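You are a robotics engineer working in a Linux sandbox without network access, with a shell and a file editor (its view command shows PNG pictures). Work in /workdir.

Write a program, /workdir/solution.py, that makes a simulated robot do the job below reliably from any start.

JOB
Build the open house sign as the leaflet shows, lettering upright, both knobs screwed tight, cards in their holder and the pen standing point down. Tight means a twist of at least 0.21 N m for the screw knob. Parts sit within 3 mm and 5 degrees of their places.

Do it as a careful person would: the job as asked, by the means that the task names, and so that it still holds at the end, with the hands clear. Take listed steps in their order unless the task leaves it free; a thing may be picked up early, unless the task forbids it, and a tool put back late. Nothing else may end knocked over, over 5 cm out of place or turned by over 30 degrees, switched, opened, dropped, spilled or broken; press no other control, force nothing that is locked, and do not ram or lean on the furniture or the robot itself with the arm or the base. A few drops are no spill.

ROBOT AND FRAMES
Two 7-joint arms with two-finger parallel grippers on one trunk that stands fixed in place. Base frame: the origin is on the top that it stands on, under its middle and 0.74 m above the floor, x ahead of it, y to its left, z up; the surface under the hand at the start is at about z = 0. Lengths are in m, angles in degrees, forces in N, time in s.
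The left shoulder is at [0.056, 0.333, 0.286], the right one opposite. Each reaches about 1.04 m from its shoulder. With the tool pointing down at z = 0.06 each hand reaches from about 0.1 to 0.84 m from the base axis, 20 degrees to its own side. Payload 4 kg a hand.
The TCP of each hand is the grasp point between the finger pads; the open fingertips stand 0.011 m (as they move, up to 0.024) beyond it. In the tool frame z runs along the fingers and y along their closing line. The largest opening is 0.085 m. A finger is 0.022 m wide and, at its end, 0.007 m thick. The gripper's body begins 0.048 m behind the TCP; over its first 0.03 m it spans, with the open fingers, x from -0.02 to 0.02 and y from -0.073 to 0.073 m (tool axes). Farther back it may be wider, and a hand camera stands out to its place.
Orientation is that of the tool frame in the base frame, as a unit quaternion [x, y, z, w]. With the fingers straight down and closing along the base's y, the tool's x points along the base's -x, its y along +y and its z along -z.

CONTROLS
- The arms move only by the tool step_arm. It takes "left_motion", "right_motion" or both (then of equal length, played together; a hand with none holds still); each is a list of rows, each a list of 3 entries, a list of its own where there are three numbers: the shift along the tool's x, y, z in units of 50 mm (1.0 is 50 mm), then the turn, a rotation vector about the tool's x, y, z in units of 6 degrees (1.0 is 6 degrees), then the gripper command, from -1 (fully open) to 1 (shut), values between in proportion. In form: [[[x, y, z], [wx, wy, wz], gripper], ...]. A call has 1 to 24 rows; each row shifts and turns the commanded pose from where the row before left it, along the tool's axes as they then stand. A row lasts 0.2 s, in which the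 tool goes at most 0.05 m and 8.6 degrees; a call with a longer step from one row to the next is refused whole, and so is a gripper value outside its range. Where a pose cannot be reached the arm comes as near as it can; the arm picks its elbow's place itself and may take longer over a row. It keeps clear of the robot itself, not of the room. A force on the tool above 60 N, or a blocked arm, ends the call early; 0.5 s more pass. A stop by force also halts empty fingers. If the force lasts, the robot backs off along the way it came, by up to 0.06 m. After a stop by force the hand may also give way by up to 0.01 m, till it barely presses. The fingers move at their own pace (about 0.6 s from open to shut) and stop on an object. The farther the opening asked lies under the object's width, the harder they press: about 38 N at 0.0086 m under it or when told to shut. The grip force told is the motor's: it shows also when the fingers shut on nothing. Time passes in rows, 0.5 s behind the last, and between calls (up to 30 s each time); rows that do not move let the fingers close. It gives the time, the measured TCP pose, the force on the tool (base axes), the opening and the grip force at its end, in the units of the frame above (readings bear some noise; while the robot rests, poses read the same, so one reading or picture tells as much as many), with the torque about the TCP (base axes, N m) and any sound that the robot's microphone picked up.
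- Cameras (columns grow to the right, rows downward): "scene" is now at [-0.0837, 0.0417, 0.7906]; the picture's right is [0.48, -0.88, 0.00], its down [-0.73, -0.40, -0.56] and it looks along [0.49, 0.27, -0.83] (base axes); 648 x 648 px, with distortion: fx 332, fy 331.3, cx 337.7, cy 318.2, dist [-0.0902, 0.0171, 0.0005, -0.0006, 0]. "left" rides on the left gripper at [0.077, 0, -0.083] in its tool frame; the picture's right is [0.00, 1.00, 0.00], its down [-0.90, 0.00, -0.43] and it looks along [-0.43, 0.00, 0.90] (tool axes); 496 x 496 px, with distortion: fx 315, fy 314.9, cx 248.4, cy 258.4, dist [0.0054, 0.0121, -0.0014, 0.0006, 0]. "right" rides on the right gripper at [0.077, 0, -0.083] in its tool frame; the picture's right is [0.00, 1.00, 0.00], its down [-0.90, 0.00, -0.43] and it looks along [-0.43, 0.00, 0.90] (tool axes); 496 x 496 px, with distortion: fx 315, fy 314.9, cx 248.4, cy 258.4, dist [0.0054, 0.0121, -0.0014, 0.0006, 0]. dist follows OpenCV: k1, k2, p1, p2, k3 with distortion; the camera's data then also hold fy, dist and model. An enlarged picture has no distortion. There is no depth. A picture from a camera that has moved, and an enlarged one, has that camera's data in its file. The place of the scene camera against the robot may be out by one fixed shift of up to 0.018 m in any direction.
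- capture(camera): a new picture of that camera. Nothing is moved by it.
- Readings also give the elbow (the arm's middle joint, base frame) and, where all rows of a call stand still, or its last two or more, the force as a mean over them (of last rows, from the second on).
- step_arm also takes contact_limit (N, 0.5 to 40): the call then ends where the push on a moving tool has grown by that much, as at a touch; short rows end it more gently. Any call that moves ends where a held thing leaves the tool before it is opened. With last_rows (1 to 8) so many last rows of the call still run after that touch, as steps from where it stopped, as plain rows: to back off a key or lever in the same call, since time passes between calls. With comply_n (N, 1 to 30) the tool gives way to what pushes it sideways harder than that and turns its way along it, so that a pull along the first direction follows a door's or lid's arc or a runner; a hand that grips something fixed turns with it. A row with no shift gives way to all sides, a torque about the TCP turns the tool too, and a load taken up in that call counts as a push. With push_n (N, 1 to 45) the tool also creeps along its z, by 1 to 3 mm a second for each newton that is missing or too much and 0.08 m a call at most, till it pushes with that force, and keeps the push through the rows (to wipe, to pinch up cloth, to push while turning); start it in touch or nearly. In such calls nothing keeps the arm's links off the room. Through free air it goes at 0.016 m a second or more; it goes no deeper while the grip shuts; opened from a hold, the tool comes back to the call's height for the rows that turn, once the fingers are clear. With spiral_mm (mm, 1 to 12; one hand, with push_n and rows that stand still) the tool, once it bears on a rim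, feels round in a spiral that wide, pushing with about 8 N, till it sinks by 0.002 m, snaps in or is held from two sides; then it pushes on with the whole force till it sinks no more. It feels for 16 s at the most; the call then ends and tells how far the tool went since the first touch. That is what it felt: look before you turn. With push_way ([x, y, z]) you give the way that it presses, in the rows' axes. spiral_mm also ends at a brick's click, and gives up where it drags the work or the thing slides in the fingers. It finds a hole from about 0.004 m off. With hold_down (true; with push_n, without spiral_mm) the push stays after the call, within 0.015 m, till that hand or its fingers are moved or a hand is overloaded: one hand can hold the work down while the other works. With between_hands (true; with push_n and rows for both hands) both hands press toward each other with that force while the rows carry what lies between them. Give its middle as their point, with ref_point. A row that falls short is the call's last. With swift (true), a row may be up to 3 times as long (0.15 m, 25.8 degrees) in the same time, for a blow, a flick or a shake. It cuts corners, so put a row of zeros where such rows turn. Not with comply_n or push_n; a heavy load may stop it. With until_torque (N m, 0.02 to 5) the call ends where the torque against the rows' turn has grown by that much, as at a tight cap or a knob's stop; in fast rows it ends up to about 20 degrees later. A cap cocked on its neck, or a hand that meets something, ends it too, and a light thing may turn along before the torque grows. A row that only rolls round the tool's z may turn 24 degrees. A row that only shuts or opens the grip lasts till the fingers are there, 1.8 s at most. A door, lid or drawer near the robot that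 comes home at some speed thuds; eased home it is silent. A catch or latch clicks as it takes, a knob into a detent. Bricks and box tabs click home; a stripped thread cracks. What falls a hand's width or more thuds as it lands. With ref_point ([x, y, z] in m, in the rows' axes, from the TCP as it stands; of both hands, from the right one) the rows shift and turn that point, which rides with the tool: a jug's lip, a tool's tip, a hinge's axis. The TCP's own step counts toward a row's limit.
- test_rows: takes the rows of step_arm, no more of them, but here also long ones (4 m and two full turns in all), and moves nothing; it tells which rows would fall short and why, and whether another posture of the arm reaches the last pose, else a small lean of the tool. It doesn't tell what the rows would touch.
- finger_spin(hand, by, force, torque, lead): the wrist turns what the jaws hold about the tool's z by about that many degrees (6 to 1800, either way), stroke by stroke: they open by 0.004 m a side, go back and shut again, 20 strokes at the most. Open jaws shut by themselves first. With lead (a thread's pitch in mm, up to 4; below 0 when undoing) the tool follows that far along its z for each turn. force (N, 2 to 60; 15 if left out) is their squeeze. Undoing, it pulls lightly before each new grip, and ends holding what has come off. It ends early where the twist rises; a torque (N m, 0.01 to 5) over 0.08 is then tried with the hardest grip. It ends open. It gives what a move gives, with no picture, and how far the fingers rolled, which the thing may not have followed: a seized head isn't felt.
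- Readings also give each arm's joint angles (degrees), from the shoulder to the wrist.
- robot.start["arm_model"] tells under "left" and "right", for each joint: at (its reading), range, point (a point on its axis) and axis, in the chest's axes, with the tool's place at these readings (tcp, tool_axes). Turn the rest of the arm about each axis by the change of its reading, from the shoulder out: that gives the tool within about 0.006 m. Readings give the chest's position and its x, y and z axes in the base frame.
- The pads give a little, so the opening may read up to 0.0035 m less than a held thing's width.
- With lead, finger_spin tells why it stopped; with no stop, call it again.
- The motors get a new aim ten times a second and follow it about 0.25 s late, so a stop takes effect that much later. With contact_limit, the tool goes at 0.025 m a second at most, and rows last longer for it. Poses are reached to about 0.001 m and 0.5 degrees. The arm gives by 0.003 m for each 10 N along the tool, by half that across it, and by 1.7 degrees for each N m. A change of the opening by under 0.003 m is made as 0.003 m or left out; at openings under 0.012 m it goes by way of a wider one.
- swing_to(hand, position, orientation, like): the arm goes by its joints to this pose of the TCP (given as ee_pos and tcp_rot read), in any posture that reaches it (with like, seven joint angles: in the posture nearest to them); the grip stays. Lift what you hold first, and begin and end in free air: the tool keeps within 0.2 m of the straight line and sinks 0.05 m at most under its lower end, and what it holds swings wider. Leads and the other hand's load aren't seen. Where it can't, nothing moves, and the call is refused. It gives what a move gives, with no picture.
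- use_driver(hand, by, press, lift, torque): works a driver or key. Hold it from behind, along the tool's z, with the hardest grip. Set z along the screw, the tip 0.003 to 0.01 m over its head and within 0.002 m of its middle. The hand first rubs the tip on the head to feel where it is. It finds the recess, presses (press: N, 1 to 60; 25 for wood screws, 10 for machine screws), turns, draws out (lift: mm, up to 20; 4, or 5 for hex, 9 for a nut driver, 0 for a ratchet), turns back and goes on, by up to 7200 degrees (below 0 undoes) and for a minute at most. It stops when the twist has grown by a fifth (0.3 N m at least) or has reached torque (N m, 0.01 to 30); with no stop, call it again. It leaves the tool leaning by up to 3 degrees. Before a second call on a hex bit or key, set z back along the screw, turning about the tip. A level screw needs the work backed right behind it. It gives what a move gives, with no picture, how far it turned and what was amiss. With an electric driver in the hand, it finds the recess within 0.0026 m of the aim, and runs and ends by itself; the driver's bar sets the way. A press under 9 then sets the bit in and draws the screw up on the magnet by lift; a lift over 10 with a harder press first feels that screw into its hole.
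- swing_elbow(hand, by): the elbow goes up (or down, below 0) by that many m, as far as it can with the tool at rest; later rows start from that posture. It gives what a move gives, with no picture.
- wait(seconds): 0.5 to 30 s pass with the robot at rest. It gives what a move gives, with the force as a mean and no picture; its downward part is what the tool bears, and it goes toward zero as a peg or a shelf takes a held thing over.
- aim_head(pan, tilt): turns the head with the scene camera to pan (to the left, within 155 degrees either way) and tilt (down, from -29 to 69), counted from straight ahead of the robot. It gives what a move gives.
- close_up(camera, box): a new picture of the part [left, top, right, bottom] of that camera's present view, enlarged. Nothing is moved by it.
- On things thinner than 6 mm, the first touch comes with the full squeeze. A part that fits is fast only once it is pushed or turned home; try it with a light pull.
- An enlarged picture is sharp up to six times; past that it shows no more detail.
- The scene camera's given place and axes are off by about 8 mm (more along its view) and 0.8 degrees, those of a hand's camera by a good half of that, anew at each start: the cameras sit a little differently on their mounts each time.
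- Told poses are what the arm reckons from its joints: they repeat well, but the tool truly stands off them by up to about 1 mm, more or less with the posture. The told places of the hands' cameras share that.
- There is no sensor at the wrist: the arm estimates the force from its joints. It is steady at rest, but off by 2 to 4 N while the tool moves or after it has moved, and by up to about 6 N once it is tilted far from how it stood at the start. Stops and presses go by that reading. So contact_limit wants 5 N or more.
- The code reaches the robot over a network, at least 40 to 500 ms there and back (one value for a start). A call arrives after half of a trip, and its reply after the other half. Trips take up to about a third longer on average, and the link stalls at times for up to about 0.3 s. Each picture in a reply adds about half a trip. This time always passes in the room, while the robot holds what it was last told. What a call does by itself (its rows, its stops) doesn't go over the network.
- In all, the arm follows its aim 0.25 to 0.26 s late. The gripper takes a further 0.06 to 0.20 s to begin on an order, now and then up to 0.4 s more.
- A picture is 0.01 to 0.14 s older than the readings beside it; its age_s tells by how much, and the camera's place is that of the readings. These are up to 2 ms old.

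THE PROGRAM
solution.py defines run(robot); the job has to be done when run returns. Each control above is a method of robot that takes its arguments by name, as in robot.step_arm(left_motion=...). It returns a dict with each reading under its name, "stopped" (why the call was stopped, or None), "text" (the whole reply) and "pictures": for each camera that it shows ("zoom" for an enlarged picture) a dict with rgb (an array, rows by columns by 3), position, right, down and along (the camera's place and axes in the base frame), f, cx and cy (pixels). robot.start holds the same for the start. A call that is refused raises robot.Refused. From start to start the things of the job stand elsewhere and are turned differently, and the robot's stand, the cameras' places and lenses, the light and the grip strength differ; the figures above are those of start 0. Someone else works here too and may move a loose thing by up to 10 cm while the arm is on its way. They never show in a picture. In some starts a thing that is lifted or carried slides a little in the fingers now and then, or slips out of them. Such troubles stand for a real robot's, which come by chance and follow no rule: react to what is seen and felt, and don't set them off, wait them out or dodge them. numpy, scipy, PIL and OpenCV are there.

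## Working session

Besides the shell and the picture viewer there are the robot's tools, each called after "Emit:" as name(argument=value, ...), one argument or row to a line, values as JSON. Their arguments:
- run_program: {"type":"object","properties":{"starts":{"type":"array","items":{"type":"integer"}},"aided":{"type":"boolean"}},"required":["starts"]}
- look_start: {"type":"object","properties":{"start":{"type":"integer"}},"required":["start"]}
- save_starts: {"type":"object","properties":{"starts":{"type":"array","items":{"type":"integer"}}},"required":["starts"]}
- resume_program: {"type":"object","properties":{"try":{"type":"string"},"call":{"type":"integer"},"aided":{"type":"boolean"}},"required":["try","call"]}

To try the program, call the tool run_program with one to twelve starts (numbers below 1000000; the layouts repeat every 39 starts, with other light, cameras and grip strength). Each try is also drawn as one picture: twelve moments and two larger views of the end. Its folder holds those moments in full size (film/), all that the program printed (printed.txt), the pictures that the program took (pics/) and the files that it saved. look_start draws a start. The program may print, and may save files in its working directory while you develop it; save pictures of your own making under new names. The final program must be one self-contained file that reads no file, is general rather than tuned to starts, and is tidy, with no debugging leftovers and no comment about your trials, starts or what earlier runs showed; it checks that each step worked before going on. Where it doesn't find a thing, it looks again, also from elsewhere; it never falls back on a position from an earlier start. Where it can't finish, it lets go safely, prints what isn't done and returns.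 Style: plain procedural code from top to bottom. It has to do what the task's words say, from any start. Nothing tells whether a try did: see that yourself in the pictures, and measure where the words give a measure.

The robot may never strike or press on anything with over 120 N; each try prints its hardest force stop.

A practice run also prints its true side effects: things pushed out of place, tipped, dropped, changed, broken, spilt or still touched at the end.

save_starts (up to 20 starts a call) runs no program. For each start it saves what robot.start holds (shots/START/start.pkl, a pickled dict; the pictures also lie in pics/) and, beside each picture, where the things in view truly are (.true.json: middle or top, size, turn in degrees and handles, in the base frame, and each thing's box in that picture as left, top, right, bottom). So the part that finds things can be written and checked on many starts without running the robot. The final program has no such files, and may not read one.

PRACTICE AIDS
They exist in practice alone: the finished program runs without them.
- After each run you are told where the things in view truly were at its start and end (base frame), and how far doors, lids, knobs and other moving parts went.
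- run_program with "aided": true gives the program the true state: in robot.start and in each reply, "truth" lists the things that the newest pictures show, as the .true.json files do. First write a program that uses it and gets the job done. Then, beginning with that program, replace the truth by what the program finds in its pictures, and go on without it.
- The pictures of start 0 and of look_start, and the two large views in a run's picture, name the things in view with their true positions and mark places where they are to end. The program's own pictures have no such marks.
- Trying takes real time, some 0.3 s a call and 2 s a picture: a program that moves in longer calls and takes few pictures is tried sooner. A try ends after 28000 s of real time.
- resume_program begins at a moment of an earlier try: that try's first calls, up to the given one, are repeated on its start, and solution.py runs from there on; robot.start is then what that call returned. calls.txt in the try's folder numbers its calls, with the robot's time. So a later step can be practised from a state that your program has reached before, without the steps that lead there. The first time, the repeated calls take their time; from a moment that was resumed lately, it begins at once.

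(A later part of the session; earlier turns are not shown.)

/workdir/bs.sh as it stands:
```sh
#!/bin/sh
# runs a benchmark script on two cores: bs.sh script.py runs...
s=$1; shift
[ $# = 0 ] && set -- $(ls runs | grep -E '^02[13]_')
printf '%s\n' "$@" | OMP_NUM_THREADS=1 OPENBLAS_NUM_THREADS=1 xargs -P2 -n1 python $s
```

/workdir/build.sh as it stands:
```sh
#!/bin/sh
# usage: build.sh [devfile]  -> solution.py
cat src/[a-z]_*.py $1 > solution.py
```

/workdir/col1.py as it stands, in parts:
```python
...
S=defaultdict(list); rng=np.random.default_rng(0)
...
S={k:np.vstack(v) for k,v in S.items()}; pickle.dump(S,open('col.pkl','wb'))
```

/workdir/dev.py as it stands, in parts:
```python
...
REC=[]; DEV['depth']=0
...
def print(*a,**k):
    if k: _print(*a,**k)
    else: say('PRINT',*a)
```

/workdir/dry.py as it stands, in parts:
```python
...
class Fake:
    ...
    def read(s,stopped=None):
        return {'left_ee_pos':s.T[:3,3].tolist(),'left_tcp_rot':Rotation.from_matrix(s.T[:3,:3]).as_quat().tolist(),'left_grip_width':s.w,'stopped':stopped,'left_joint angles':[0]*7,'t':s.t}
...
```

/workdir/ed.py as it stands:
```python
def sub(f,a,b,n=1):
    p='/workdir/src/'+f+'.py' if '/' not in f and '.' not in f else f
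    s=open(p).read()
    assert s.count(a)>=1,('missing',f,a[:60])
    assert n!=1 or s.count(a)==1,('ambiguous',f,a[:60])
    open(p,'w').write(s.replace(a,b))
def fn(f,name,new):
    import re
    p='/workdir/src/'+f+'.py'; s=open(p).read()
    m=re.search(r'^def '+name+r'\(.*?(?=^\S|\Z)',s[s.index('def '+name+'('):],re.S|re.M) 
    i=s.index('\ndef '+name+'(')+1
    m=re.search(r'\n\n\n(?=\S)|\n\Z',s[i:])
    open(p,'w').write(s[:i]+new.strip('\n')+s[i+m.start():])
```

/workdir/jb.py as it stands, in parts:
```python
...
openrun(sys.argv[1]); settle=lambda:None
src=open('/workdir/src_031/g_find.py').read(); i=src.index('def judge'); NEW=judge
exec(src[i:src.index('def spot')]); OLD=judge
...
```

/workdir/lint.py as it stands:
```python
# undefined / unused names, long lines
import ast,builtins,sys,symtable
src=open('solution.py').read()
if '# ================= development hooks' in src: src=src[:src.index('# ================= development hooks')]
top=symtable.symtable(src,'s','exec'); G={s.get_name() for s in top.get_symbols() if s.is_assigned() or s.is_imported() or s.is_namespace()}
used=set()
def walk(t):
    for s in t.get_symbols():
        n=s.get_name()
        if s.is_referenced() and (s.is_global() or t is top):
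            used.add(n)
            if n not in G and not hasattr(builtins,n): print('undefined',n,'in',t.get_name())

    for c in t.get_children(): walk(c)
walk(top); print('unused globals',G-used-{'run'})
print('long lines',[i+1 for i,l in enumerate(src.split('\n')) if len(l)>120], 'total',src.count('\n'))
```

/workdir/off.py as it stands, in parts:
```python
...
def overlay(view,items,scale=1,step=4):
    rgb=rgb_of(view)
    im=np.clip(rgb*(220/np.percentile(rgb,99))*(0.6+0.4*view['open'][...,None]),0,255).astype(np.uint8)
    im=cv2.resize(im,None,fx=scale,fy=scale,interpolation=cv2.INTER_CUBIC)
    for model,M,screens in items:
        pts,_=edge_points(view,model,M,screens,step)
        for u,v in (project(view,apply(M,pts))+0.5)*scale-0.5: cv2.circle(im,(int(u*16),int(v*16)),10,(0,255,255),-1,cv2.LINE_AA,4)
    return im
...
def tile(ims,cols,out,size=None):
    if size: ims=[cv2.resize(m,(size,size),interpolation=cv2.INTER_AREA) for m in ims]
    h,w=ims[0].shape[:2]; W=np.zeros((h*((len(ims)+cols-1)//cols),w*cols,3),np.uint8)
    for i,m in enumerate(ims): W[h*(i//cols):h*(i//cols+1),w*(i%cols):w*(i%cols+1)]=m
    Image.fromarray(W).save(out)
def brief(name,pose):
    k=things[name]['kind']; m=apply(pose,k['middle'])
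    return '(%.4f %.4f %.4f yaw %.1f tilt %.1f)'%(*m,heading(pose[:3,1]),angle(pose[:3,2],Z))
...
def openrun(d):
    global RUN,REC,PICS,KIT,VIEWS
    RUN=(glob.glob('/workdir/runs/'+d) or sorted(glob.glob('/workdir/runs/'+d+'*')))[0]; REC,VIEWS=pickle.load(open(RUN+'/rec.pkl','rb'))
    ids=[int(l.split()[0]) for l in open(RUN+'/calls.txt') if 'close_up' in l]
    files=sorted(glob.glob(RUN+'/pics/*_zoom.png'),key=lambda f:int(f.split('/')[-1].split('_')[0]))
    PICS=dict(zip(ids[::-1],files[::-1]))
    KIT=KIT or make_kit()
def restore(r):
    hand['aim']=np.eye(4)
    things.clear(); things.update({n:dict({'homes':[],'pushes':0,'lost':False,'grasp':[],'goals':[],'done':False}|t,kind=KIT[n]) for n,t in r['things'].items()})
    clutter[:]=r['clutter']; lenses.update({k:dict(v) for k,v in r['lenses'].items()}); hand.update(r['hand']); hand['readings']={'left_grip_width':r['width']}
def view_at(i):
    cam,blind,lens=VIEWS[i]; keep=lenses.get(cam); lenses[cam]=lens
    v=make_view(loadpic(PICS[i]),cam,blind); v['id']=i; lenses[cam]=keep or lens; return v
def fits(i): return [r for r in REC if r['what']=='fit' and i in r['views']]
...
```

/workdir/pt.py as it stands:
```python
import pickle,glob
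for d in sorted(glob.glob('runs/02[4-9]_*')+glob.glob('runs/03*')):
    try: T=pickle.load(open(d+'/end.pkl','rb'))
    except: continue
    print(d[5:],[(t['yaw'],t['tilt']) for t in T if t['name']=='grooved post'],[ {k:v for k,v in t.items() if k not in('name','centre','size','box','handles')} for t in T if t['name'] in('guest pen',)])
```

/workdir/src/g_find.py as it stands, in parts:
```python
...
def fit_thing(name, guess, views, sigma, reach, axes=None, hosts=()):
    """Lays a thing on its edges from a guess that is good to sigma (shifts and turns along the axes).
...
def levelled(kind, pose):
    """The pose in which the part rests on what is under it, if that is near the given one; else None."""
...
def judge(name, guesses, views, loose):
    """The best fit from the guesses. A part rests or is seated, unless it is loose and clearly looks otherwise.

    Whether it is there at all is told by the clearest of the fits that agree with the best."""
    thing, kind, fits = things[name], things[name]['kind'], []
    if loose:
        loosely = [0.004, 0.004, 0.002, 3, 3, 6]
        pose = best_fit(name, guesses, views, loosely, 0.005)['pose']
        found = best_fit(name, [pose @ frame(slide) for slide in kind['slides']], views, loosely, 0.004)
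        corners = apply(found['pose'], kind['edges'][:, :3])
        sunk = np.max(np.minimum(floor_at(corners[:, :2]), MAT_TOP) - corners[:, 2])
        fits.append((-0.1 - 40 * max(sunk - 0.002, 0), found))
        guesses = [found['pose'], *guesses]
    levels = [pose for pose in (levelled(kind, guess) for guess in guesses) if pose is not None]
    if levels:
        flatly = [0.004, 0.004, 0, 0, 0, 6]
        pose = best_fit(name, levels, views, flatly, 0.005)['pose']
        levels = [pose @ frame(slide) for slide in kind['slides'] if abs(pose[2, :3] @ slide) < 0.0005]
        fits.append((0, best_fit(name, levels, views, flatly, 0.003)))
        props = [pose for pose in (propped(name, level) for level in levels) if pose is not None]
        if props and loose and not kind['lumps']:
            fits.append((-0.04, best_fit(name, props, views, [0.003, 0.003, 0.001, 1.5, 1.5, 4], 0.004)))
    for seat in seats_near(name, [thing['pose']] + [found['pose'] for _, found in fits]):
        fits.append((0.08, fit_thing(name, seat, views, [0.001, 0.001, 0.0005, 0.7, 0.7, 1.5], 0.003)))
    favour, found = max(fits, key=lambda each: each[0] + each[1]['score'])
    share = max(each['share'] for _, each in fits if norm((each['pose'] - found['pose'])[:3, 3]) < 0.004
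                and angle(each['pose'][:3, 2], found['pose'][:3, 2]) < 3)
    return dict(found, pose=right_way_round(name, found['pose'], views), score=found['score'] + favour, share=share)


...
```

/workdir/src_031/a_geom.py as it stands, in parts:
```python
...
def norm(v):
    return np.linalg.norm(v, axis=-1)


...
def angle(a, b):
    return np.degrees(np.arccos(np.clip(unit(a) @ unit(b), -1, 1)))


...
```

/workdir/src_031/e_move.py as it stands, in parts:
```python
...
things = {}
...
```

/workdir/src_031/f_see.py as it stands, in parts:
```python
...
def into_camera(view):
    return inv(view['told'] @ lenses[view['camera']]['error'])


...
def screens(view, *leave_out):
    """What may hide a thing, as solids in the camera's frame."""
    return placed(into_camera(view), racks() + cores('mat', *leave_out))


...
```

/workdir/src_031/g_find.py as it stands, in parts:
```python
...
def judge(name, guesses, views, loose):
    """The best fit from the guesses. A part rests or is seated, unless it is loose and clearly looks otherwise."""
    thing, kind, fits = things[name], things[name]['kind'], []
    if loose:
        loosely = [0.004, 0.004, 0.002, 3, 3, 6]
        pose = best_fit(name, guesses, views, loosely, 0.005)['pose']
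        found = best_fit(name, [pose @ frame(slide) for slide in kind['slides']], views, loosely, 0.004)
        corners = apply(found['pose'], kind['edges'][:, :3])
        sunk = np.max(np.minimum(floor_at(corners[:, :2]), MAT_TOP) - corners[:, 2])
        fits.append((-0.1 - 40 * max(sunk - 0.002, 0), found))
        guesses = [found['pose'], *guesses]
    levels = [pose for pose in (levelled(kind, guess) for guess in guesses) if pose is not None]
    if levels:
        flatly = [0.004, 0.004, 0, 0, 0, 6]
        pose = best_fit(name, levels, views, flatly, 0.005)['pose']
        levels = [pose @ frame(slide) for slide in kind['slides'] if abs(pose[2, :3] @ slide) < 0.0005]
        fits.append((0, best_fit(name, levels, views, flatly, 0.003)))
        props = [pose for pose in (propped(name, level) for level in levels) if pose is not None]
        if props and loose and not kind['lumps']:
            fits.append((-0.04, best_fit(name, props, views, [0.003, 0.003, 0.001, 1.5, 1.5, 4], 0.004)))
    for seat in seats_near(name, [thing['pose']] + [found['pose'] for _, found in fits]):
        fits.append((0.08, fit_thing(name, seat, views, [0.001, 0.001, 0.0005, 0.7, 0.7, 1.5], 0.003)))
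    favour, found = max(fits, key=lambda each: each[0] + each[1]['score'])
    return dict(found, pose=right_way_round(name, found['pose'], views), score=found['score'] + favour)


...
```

View /workdir/a.png

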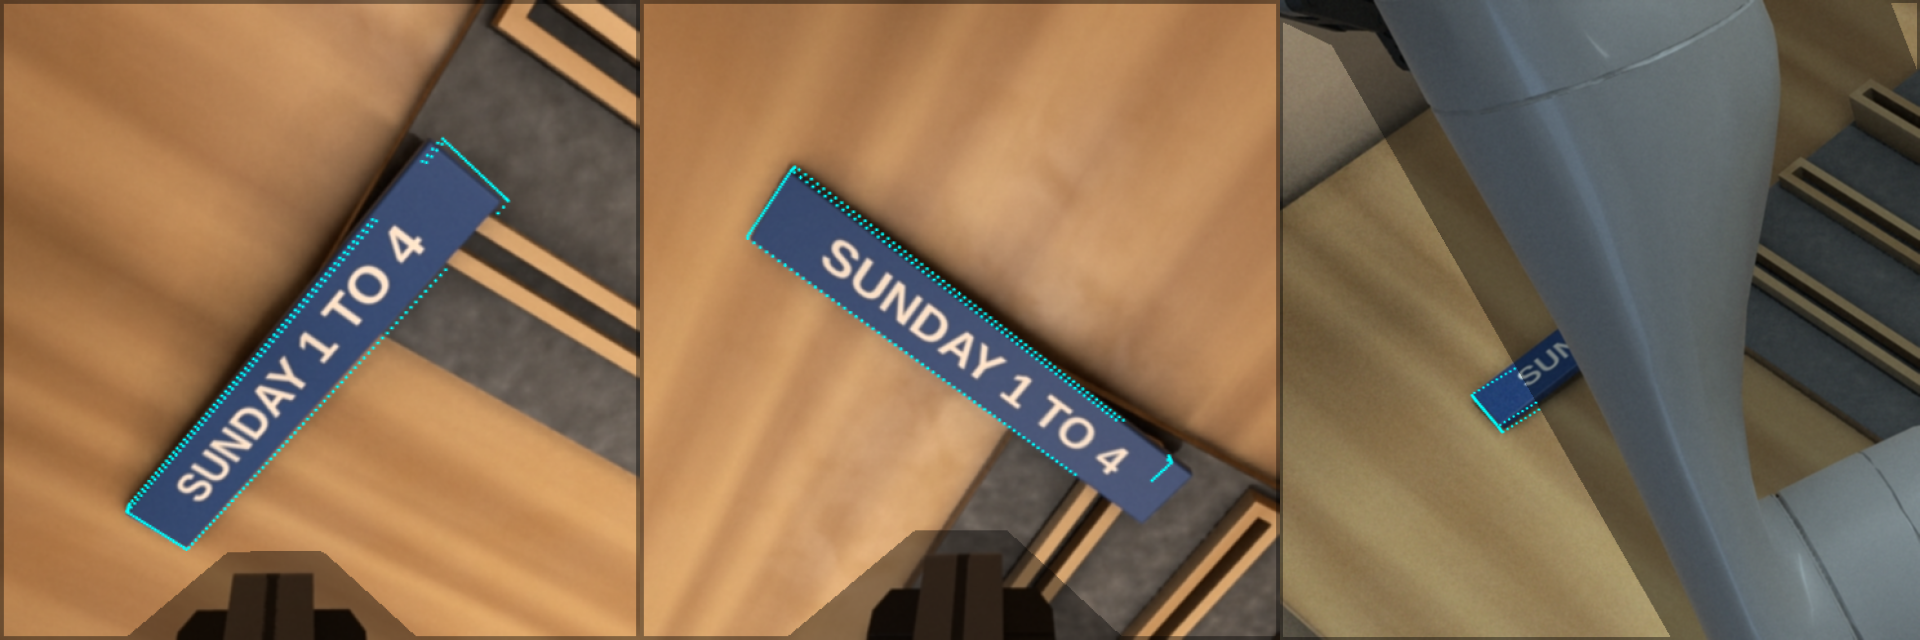

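```bash
cd /workdir && python - <<'EOF'
exec(open('/workdir/ed.py').read())
import shutil; shutil.copy('/workdir/src_031/g_find.py','/workdir/src/g_find.py')
sub('g_find','''    """The best fit from the guesses. A part rests or is seated, unless it is loose and clearly looks otherwise."""
''','''    """The best fit from the guesses. A part rests or is seated, unless it is loose and clearly looks otherwise.

    As the cameras are a little off, a seat counts as clearly seen as any fit that agrees with it."""
''')
sub('g_find','''        fits.append((0.08, fit_thing(name, seat, views, [0.001, 0.001, 0.0005, 0.7, 0.7, 1.5], 0.003)))
''','''        seated = fit_thing(name, seat, views, [0.001, 0.001, 0.0005, 0.7, 0.7, 1.5], 0.003)
        shares = [found['share'] for _, found in fits
                  if norm((found['pose'] - seat)[:3, 3]) < 0.004 and angle(found['pose'][:3, 2], seat[:3, 2]) < 3]
        fits.append((0.08, dict(seated, share=max([seated['share'], *shares]))))
''')
EOF
python jb.py 032_start259; cat > /tmp/x.py <<'EOF'
import sys; sys.argv=['x','027_start126']
__name__='x'; exec(open('/workdir/bs.py').read())
openrun(sys.argv[1]); r=[r for r in REC if r['what']=='fit' and r['views'][0]==259][0]; restore(r); name='blue strip'
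views=[view_at(i) for i in r['views']]; kind=things[name]['kind']
print([(S[:3,3].round(3),h) for S,h in things[name]['rack']]); print(brief(name,things[name]['pose']))
_p=propped
def propped(n,l,*a):
    p=_p(n,l,*a); print('  propped',brief(n,l),'->',p is not None and (brief(n,p),p[2,1].round(3))); return p
_b=best_fit
def best_fit(n,g,v,s,*a):
    f=_b(n,g,v,s,*a); print(s,len(g),brief(n,f['pose']),f['pose'][2,1].round(3),'sh %.2f sc %.2f'%(f['share'],f['score'])); return f
f=judge(name,[things[name]['pose']],views,True); print(f['share'])
EOF
python /tmp/x.py | cut -c1-170
```

```text
032_start259 477 first knob False [-0.2 -1.9 -1.5] tilt 0.3 | True [ 0.4 -0.5  0.6] tilt 0.0 |
032_start259 482 first knob False [-0.2 -1.9 -1.5] tilt 0.3 | True [ 0.3 -0.7  0.5] tilt 0.0 |
# 22
[(array([0.261, 0.646, 0.014]), array([0.011, 0.1  , 0.006]))]
(0.1884 0.7430 0.0030 yaw 172.8 tilt 90.0)
[0.004, 0.004, 0.002, 3, 3, 6] 1 (0.1882 0.7409 0.0039 yaw 171.6 tilt 88.8) 0.006 sh 0.40 sc 0.56
[0.004, 0.004, 0.002, 3, 3, 6] 21 (0.1881 0.7398 0.0045 yaw 171.1 tilt 87.5) 0.002 sh 0.50 sc 0.72
[0.004, 0.004, 0, 0, 0, 6] 2 (0.1873 0.7392 0.0030 yaw 170.6 tilt 90.0) 0.0 sh 0.47 sc 0.69
[0.004, 0.004, 0, 0, 0, 6] 21 (0.1872 0.7391 0.0030 yaw 170.5 tilt 90.0) 0.0 sh 0.46 sc 0.68
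  propped (0.1873 0.7392 0.0030 yaw 170.6 tilt 90.0) -> ('(0.1869 0.7393 0.0155 yaw 170.6 tilt 90.0)', np.float64(-0.135))
  propped (0.1834 0.7399 0.0030 yaw 170.6 tilt 90.0) -> ('(0.1830 0.7399 0.0152 yaw 170.5 tilt 88.7)', np.float64(-0.128))
  propped (0.1794 0.7405 0.0030 yaw 170.6 tilt 90.0) -> ('(0.1790 0.7406 0.0148 yaw 170.6 tilt 90.0)', np.float64(-0.128))
  propped (0.1755 0.7412 0.0030 yaw 170.6 tilt 90.0) -> ('(0.1751 0.7412 0.0146 yaw 170.6 tilt 90.0)', np.float64(-0.125))
  propped (0.1715 0.7418 0.0030 yaw 170.6 tilt 90.0) -> ('(0.1712 0.7419 0.0142 yaw 170.6 tilt 90.0)', np.float64(-0.121))
  propped (0.1676 0.7425 0.0030 yaw 170.6 tilt 90.0) -> ('(0.1672 0.7425 0.0140 yaw 170.6 tilt 90.0)', np.float64(-0.119))
  propped (0.1636 0.7431 0.0030 yaw 170.6 tilt 90.0) -> ('(0.1633 0.7432 0.0138 yaw 170.6 tilt 90.0)', np.float64(-0.117))
  propped (0.1597 0.7438 0.0030 yaw 170.6 tilt 90.0) -> ('(0.1594 0.7438 0.0135 yaw 170.6 tilt 90.0)', np.float64(-0.113))
  propped (0.1557 0.7444 0.0030 yaw 170.6 tilt 90.0) -> ('(0.1556 0.7444 0.0078 yaw 170.6 tilt 89.6)', np.float64(-0.051))
  propped (0.1518 0.7451 0.0030 yaw 170.6 tilt 90.0) -> ('(0.1517 0.7451 0.0077 yaw 170.6 tilt 90.0)', np.float64(-0.051))
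  propped (0.1479 0.7457 0.0030 yaw 170.6 tilt 90.0) -> ('(0.1477 0.7458 0.0076 yaw 170.6 tilt 90.0)', np.float64(-0.05))
  propped (0.1913 0.7385 0.0030 yaw 170.6 tilt 90.0) -> ('(0.1909 0.7386 0.0157 yaw 170.6 tilt 90.0)', np.float64(-0.137))
  propped (0.1952 0.7379 0.0030 yaw 170.6 tilt 90.0) -> ('(0.1948 0.7379 0.0162 yaw 170.5 tilt 88.6)', np.float64(-0.138))
  propped (0.1992 0.7372 0.0030 yaw 170.6 tilt 90.0) -> ('(0.1987 0.7372 0.0165 yaw 170.5 tilt 88.6)', np.float64(-0.142))
  propped (0.2031 0.7366 0.0030 yaw 170.6 tilt 90.0) -> ('(0.2027 0.7367 0.0168 yaw 170.6 tilt 90.0)', np.float64(-0.149))
  propped (0.2070 0.7359 0.0030 yaw 170.6 tilt 90.0) -> ('(0.2066 0.7359 0.0173 yaw 170.5 tilt 88.5)', np.float64(-0.15))
  propped (0.2110 0.7353 0.0030 yaw 170.6 tilt 90.0) -> ('(0.2105 0.7353 0.0177 yaw 170.5 tilt 88.7)', np.float64(-0.155))
  propped (0.2149 0.7346 0.0030 yaw 170.6 tilt 90.0) -> ('(0.2145 0.7347 0.0181 yaw 170.6 tilt 90.0)', np.float64(-0.162))
  propped (0.2189 0.7340 0.0030 yaw 170.6 tilt 90.0) -> ('(0.2184 0.7340 0.0187 yaw 170.5 tilt 88.6)', np.float64(-0.164))
  propped (0.2228 0.7333 0.0030 yaw 170.6 tilt 90.0) -> ('(0.2223 0.7333 0.0192 yaw 170.4 tilt 88.3)', np.float64(-0.169))
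  propped (0.2268 0.7327 0.0030 yaw 170.6 tilt 90.0) -> ('(0.2263 0.7328 0.0196 yaw 170.6 tilt 90.0)', np.float64(-0.179))
[0.003, 0.003, 0.001, 1.5, 1.5, 4] 21 (0.1870 0.7410 0.0156 yaw 171.7 tilt 89.7) -0.136 sh 0.32 sc 0.54
0.46175998540846813
```

```bash
cd /workdir && cat >> /tmp/x.py <<'EOF'
level=levelled(kind,things[name]['pose']); p=_p(name,level)
for sg,reach in (([0.003,0.003,0.001,1.5,1.5,4],0.004),([0.004,0.004,0.003,3,3,6],0.005)):
    g=fit_thing(name,p,views,sg,reach); print('>>',brief(name,g['pose']),g['pose'][2,1],g['share'],g['score'])
g=_b(name,[_p(name,f['pose'])],views,[0.003,0.003,0.001,1.5,1.5,4],0.004)
tile([overlay(v,[(kind,into_camera(v)@g['pose'],screens(v,name))],1,5) for v in views],len(views),'a.png',640)
EOF
python /tmp/x.py | grep ">>"
```

```text
>> (0.1874 0.7433 0.0156 yaw 173.4 tilt 89.6) -0.1337818925090727 0.5197929242444439 0.7305940075640025
>> (0.1871 0.7433 0.0138 yaw 173.1 tilt 88.7) -0.11980208998984697 0.6541380703467111 0.8425727351270055
```

View /workdir/a.png

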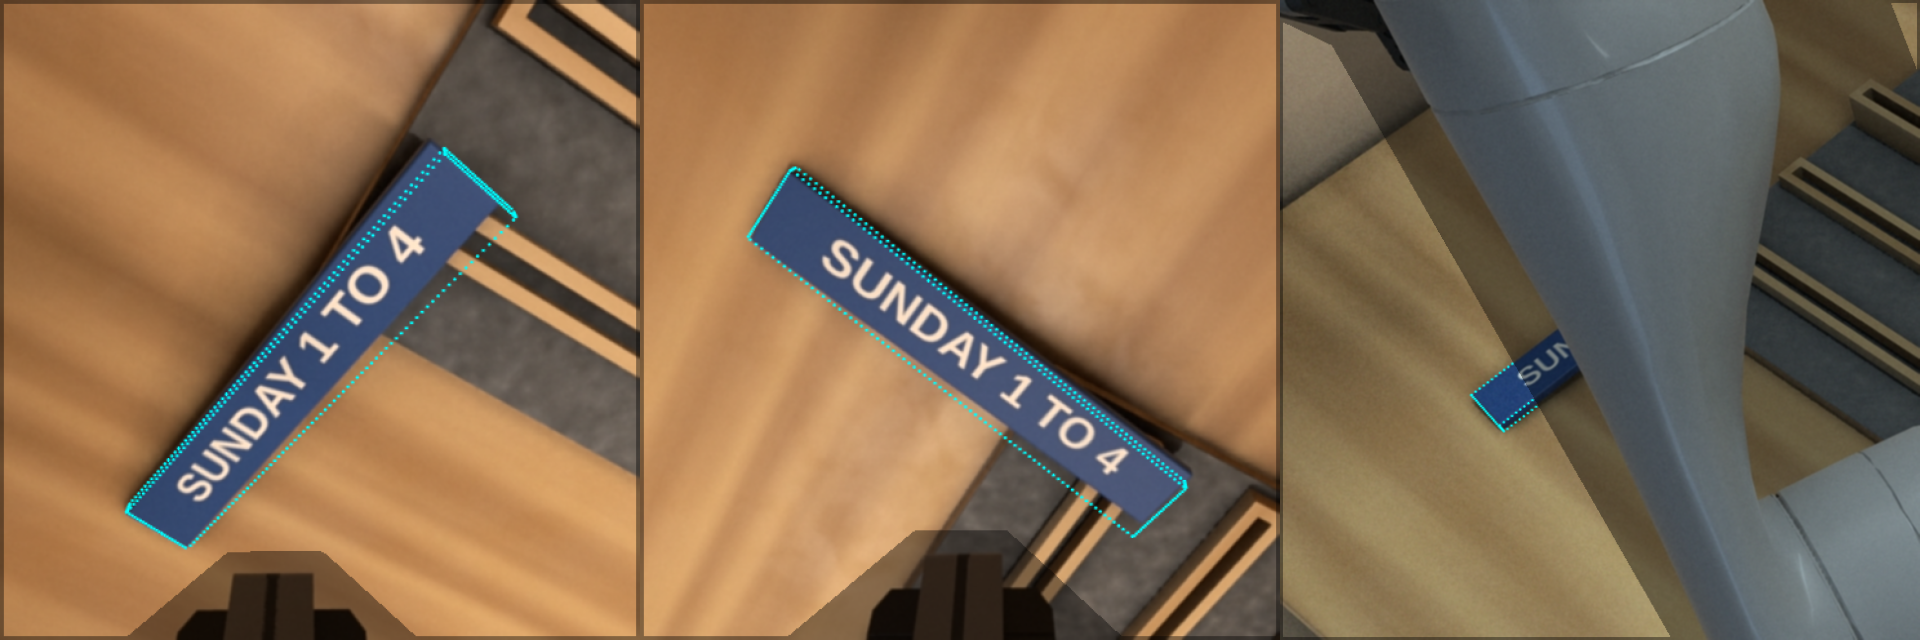

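```bash
cd /workdir && python - <<'EOF'
exec(open('/workdir/ed.py').read())
sub('g_find','''            fits.append((-0.04, best_fit(name, props, views, [0.003, 0.003, 0.001, 1.5, 1.5, 4], 0.004)))
''','''            nearly = [0.003, 0.003, 0.001, 1.5, 1.5, 4]
            props.append(best_fit(name, props, views, nearly, 0.01)['pose'])
            fits.append((-0.04, best_fit(name, props, views, nearly, 0.004)))
''')
EOF
sed -i 's/    if r\[.things.\]\[name\]\[.pose.\] is None or not r\[.things.\]\[name\]\[.moved.\]: continue/    if r["things"][name]["pose"] is None or "knob" in name or not (r["things"][name]["lost"] or name in LOOSE and not r["things"][name]["moved"]): continue/' jb.py; grep -n "lost" jb.py; time timeout 570 ./bs.sh jb.py $(ls runs | grep -E '^(027)_') > jb.txt 2>&1; grep -v '^#' jb.txt; awk '/^#/{s+=$2} END{print s,"events"}' jb.txt
```

```text
22:    if r["things"][name]["pose"] is None or "knob" in name or not (r["things"][name]["lost"] or name in LOOSE and not r["things"][name]["moved"]): continue
027_start120 102 first post True [ 4.3 -4.5 -5. ] tilt -4.0 | True [ 1.2 -0.6  0.3] tilt -0.2 |
027_start106 360 cards True [-1.2  0.3 -0.3] tilt 0.4 | True [-1.2  0.3 -0.3] tilt 0.4 |
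027_start120 109 first post True [ 0.6 -0.6 -0.2] tilt -0.0 | True [ 0.5 -0.6 -0.3] tilt -0.0 |
027_start120 124 first post True [ 3.  -0.1 -5. ] tilt -4.0 | True [ 0.8 -0.6 -0.1] tilt -0.2 |
027_start120 129 first post True [ 0.5 -0.5 -0.1] tilt -0.3 | True [ 0.4 -0.5 -0.1] tilt -0.3 |
027_start120 140 first post True [ 1.  -0.4 -0.4] tilt -0.2 | True [ 1.  -0.4 -0.5] tilt -0.1 |
027_start125 35 cards True [-0.3 -0.6 -0.5] tilt 0.0 | True [-0.4 -0.4 -1.4] tilt 0.5 |
027_start126 40 holder True [ 1.2 -0.5 -0.4] tilt 0.4 | True [ 1.2 -0.5 -0.4] tilt 0.4 |
027_start126 259 blue strip False [  1.4   1.  -11. ] tilt 1.0 | True [0.4 1.8 1.7] tilt -4.5 |
027_start130 35 cards True [ 0.3 -1.  -1.2] tilt 0.4 | True [ 0.2 -1.  -1.3] tilt 0.4 |
027_start130 44 holder True [ 0.2 -0.8 -0.2] tilt 1.2 | True [ 0.2 -0.8 -0.2] tilt 1.4 |
027_start130 576 first post True [ 1.7 -0.5  1.4] tilt -0.5 | True [ 1.7 -0.6  1.2] tilt -0.4 |
116 events
real	9m30.010s
user	0m0.006s
sys	0m0.002s
```

```bash
cd /workdir && pkill -f jb.py; cat sl2.py | head -30; grep -h "PRINT\|TEST DROP" runs/02[3-9]_*/log.txt runs/03*_*/log.txt | grep -v "dropped for a test" | sed 's/^ *[0-9]* *[0-9.]* *//' | sed 's/\[.*//' | cut -c1-110 | sort | uniq -c | sort -rn | head -40; cat runs/031_*/printed.txt | cut -c1-140
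```

```text
import glob,re,collections
seen=set(); lifts=collections.Counter(); slips=collections.Counter()
for d in sorted(glob.glob('runs/0[0-3]*')):
    try: L=open(d+'/log.txt').read().splitlines()
    except: continue
    st=d.split('start')[-1]; name=None; ev=[]; k=0
    for i,l in enumerate(L):
        m=re.search(r'=== bring (.*)',l)
        if m: name=m[1]
        if 'grip 0.000' in l and name: lifts[name.split()[-1] if name.split()[-1] in('knob','post') else name]+=1; k+=1; c0=int(l.split()[0])
        if 'held thing left' in l and 'stop:' in l:
            ev.append('%s#%d+%d row%s'%(name,k,int(l.split()[0])-c0,re.search(r'row (\d+)',l)[1])); slips[name.split()[-1] if name.split()[-1] in('knob','post') else name]+=1
    if ev: print(d[5:],ev)
print(lifts,slips)
     57 PRINT the green strip cannot be put down as it is held; trying again
     25 PRINT the arm fell short of its aim; trying again
     14 PRINT the green strip has slid too far in the fingers; trying again
     12 PRINT the pen was not found; trying again
     11 PRINT the fingers met something on the way to the second knob; trying again
     10 PRINT the arm was stopped: stopped in row 3 (left hand): the held thing left the tool; the commanded pose is n
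      7 PRINT the holder is not rightly between the fingers; trying again
      5 TEST DROP pen 
      5 TEST DROP cards 
      5 PRINT there is no way to grip the green strip; trying again
      5 PRINT the first post does not go in; trying again
      5 PRINT the arm was stopped: stopped in row 4 (left hand): the held thing left the tool; the commanded pose is n
      5 PRINT Stopped: the green strip is not in its place. Not in place: green strip, red panel, blue strip, rail, fi
      4 TEST DROP holder 
      4 TEST DROP blue strip 
      4 PRINT the arm was stopped: stopped in row 11 (left hand): the held thing left the tool; the commanded pose is 
      4 PRINT the arm was stopped: stopped in row 1 (left hand): the held thing left the tool; the commanded pose is n
      3 TEST DROP second post 
      3 TEST DROP green strip 
      3 TEST DROP first post 
      3 PRINT there is no way to grip the first post; trying again
      3 PRINT Stopped: there is no way to grip the green strip. Not in place: green strip, red panel, blue strip, rail
      2 TEST DROP red panel 
      2 TEST DROP first knob 
      2 PRINT there is no way to grip the holder; trying again
      2 PRINT there is no way to grip the blue strip; trying again
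      2 PRINT the holder has slid too far in the fingers; trying again
      2 PRINT the blue strip is not where it was; trying again
      2 PRINT the arm was stopped: stopped in row 5 (left hand): the held thing left the tool; the commanded pose is n
      2 PRINT the arm was stopped: stopped in row 2 (left hand): the held thing left the tool; the commanded pose is n
      2 PRINT the arm was stopped: stopped in row 10 (left hand): the held thing left the tool; the commanded pose is 
      2 PRINT Stopped: there is no way to grip the holder. Not in place: holder, cards, pen.
      2 PRINT Stopped: the second knob is not in its place. Not in place: first post, second post, green strip, red pa
      1 TEST DROP second knob 
      1 TEST DROP rail 
      1 PRINT there is no way to grip the second knob; trying again
      1 PRINT there is no way to grip the red panel; trying again
      1 PRINT there is no way to grip the cards; trying again
      1 PRINT the second post or the rail is not where it was; trying again
      1 PRINT the second post does not go in; trying again
the arm was stopped: stopped in row 3 (left hand): the held thing left the tool; the commanded pose is now the measured one; trying again
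the arm was stopped: stopped in row 6 (left hand): the held thing left the tool; the commanded pose is now the measured one; trying again
the arm was stopped: stopped in row 9 (left hand): the held thing left the tool; the commanded pose is now the measured one; trying again
the arm was stopped: stopped in row 3 (left hand): the held thing left the tool; the commanded pose is now the measured one; trying again
the cards has slid too far in the fingers; trying again
the arm was stopped: stopped in row 14 (left hand): the held thing left the tool; the commanded pose is now the measured one; trying again
the arm was stopped: stopped in row 3 (left hand): the held thing left the tool; the commanded pose is now the measured one; trying again
```

```bash
cd /workdir && python sl2.py | cut -c1-200 | tail -40; python pt.py 2>&1 | tail -3 | cut -c1-200
```

```text
010_start7 ['first knob#2+4 row3']
014_start7 ['first knob#2+4 row5']
023_start51 ['second knob#2+3 row9', 'second knob#12+3 row4']
023_start54 ['second knob#2+1 row3']
023_start66 ['blue strip#10+2 row4']
023_start7 ['green strip#6+3 row4']
024_start51 ['second knob#4+3 row17']
024_start54 ['green strip#6+1 row3']
024_start66 ['first knob#2+2 row2', 'second knob#5+3 row4']
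024_start67 ['green strip#6+1 row3', 'green strip#7+14 row2', 'first knob#11+3 row11']
026_start105 ['first knob#11+2 row2', 'first knob#14+1 row3', 'second knob#16+3 row11']
026_start79 ['cards#14+3 row5']
026_start80 ['second knob#2+1 row3', 'rail#10+1 row3']
027_start130 ['first knob#1+1 row3', 'second knob#5+2 row1', 'first post#12+64 row1']
027_start90 ['first post#1+3 row5']
028_start175 ['cards#13+1 row3']
028_start177 ['first knob#2+4 row4', 'second knob#13+2 row1']
028_start192 ['first knob#1+2 row13', 'holder#14+3 row11']
030_start192 ['holder#1+3 row10']
032_start236 ['first knob#1+3 row20', 'cards#15+10 row1']
032_start237 ['second knob#11+3 row11']
032_start254 ['green strip#6+1 row3', 'first knob#11+3 row10']
032_start262 ['blue strip#8+1 row3', 'cards#14+3 row15']
Counter({'knob': 348, 'post': 154, 'holder': 88, 'cards': 87, 'green strip': 84, 'pen': 73, 'blue strip': 64, 'red panel': 63, 'rail': 56}) Counter({'knob': 21, 'green strip': 5, 'cards': 4, 'blue str
032_start261 [(-93.0, 0), (87.0, 0)] [{'yaw': -114.0, 'tilt': 0, 'foot_top_z': [0.016, 0.144]}]
032_start262 [(-93.0, 0), (87.0, 0)] [{'yaw': -102.0, 'tilt': 0, 'foot_top_z': [0.016, 0.144]}]
032_start267 [(-94.0, 0), (87.0, 0)] [{'yaw': -84.0, 'tilt': 0, 'foot_top_z': [0.016, 0.144]}]
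```

```bash
cd /workdir && ./build.sh && python lint.py; ./build.sh dev.py && cp -r src src_033; diff -r src src_031
```

```text
unused globals {'hand_balls'}
long lines [] total 2183
diff -r src/g_find.py src_031/g_find.py
296,298c296
<     """The best fit from the guesses. A part rests or is seated, unless it is loose and clearly looks otherwise.
< 
<     As the cameras are a little off, a seat counts as clearly seen as any fit that agrees with it."""
---
>     """The best fit from the guesses. A part rests or is seated, unless it is loose and clearly looks otherwise."""
316,318c314
<             nearly = [0.003, 0.003, 0.001, 1.5, 1.5, 4]
<             props.append(best_fit(name, props, views, nearly, 0.01)['pose'])
<             fits.append((-0.04, best_fit(name, props, views, nearly, 0.004)))
---
>             fits.append((-0.04, best_fit(name, props, views, [0.003, 0.003, 0.001, 1.5, 1.5, 4], 0.004)))
320,323c316
<         seated = fit_thing(name, seat, views, [0.001, 0.001, 0.0005, 0.7, 0.7, 1.5], 0.003)
<         shares = [found['share'] for _, found in fits
<                   if norm((found['pose'] - seat)[:3, 3]) < 0.004 and angle(found['pose'][:3, 2], seat[:3, 2]) < 3]
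<         fits.append((0.08, dict(seated, share=max([seated['share'], *shares]))))
---
>         fits.append((0.08, fit_thing(name, seat, views, [0.001, 0.001, 0.0005, 0.7, 0.7, 1.5], 0.003)))
diff -r src/i_job.py src_031/i_job.py
433c433
<     """Whether a part sits at one of the goals. One that is screwed on has to be tight, and its stud centres it."""
---
>     """Whether a part sits at one of the goals, and is tight if it is screwed on."""
440,441c440
<             off = apply(pose, kind['middle']) - apply(there, kind['middle'])
<             if norm(off * ([0.5, 0.5, 1] if goal['axial'] else 1)) < 0.0028 and turned < 4.5:
---
>             if norm(apply(pose, kind['middle']) - apply(there, kind['middle'])) < 0.0028 and turned < 4.5:
```

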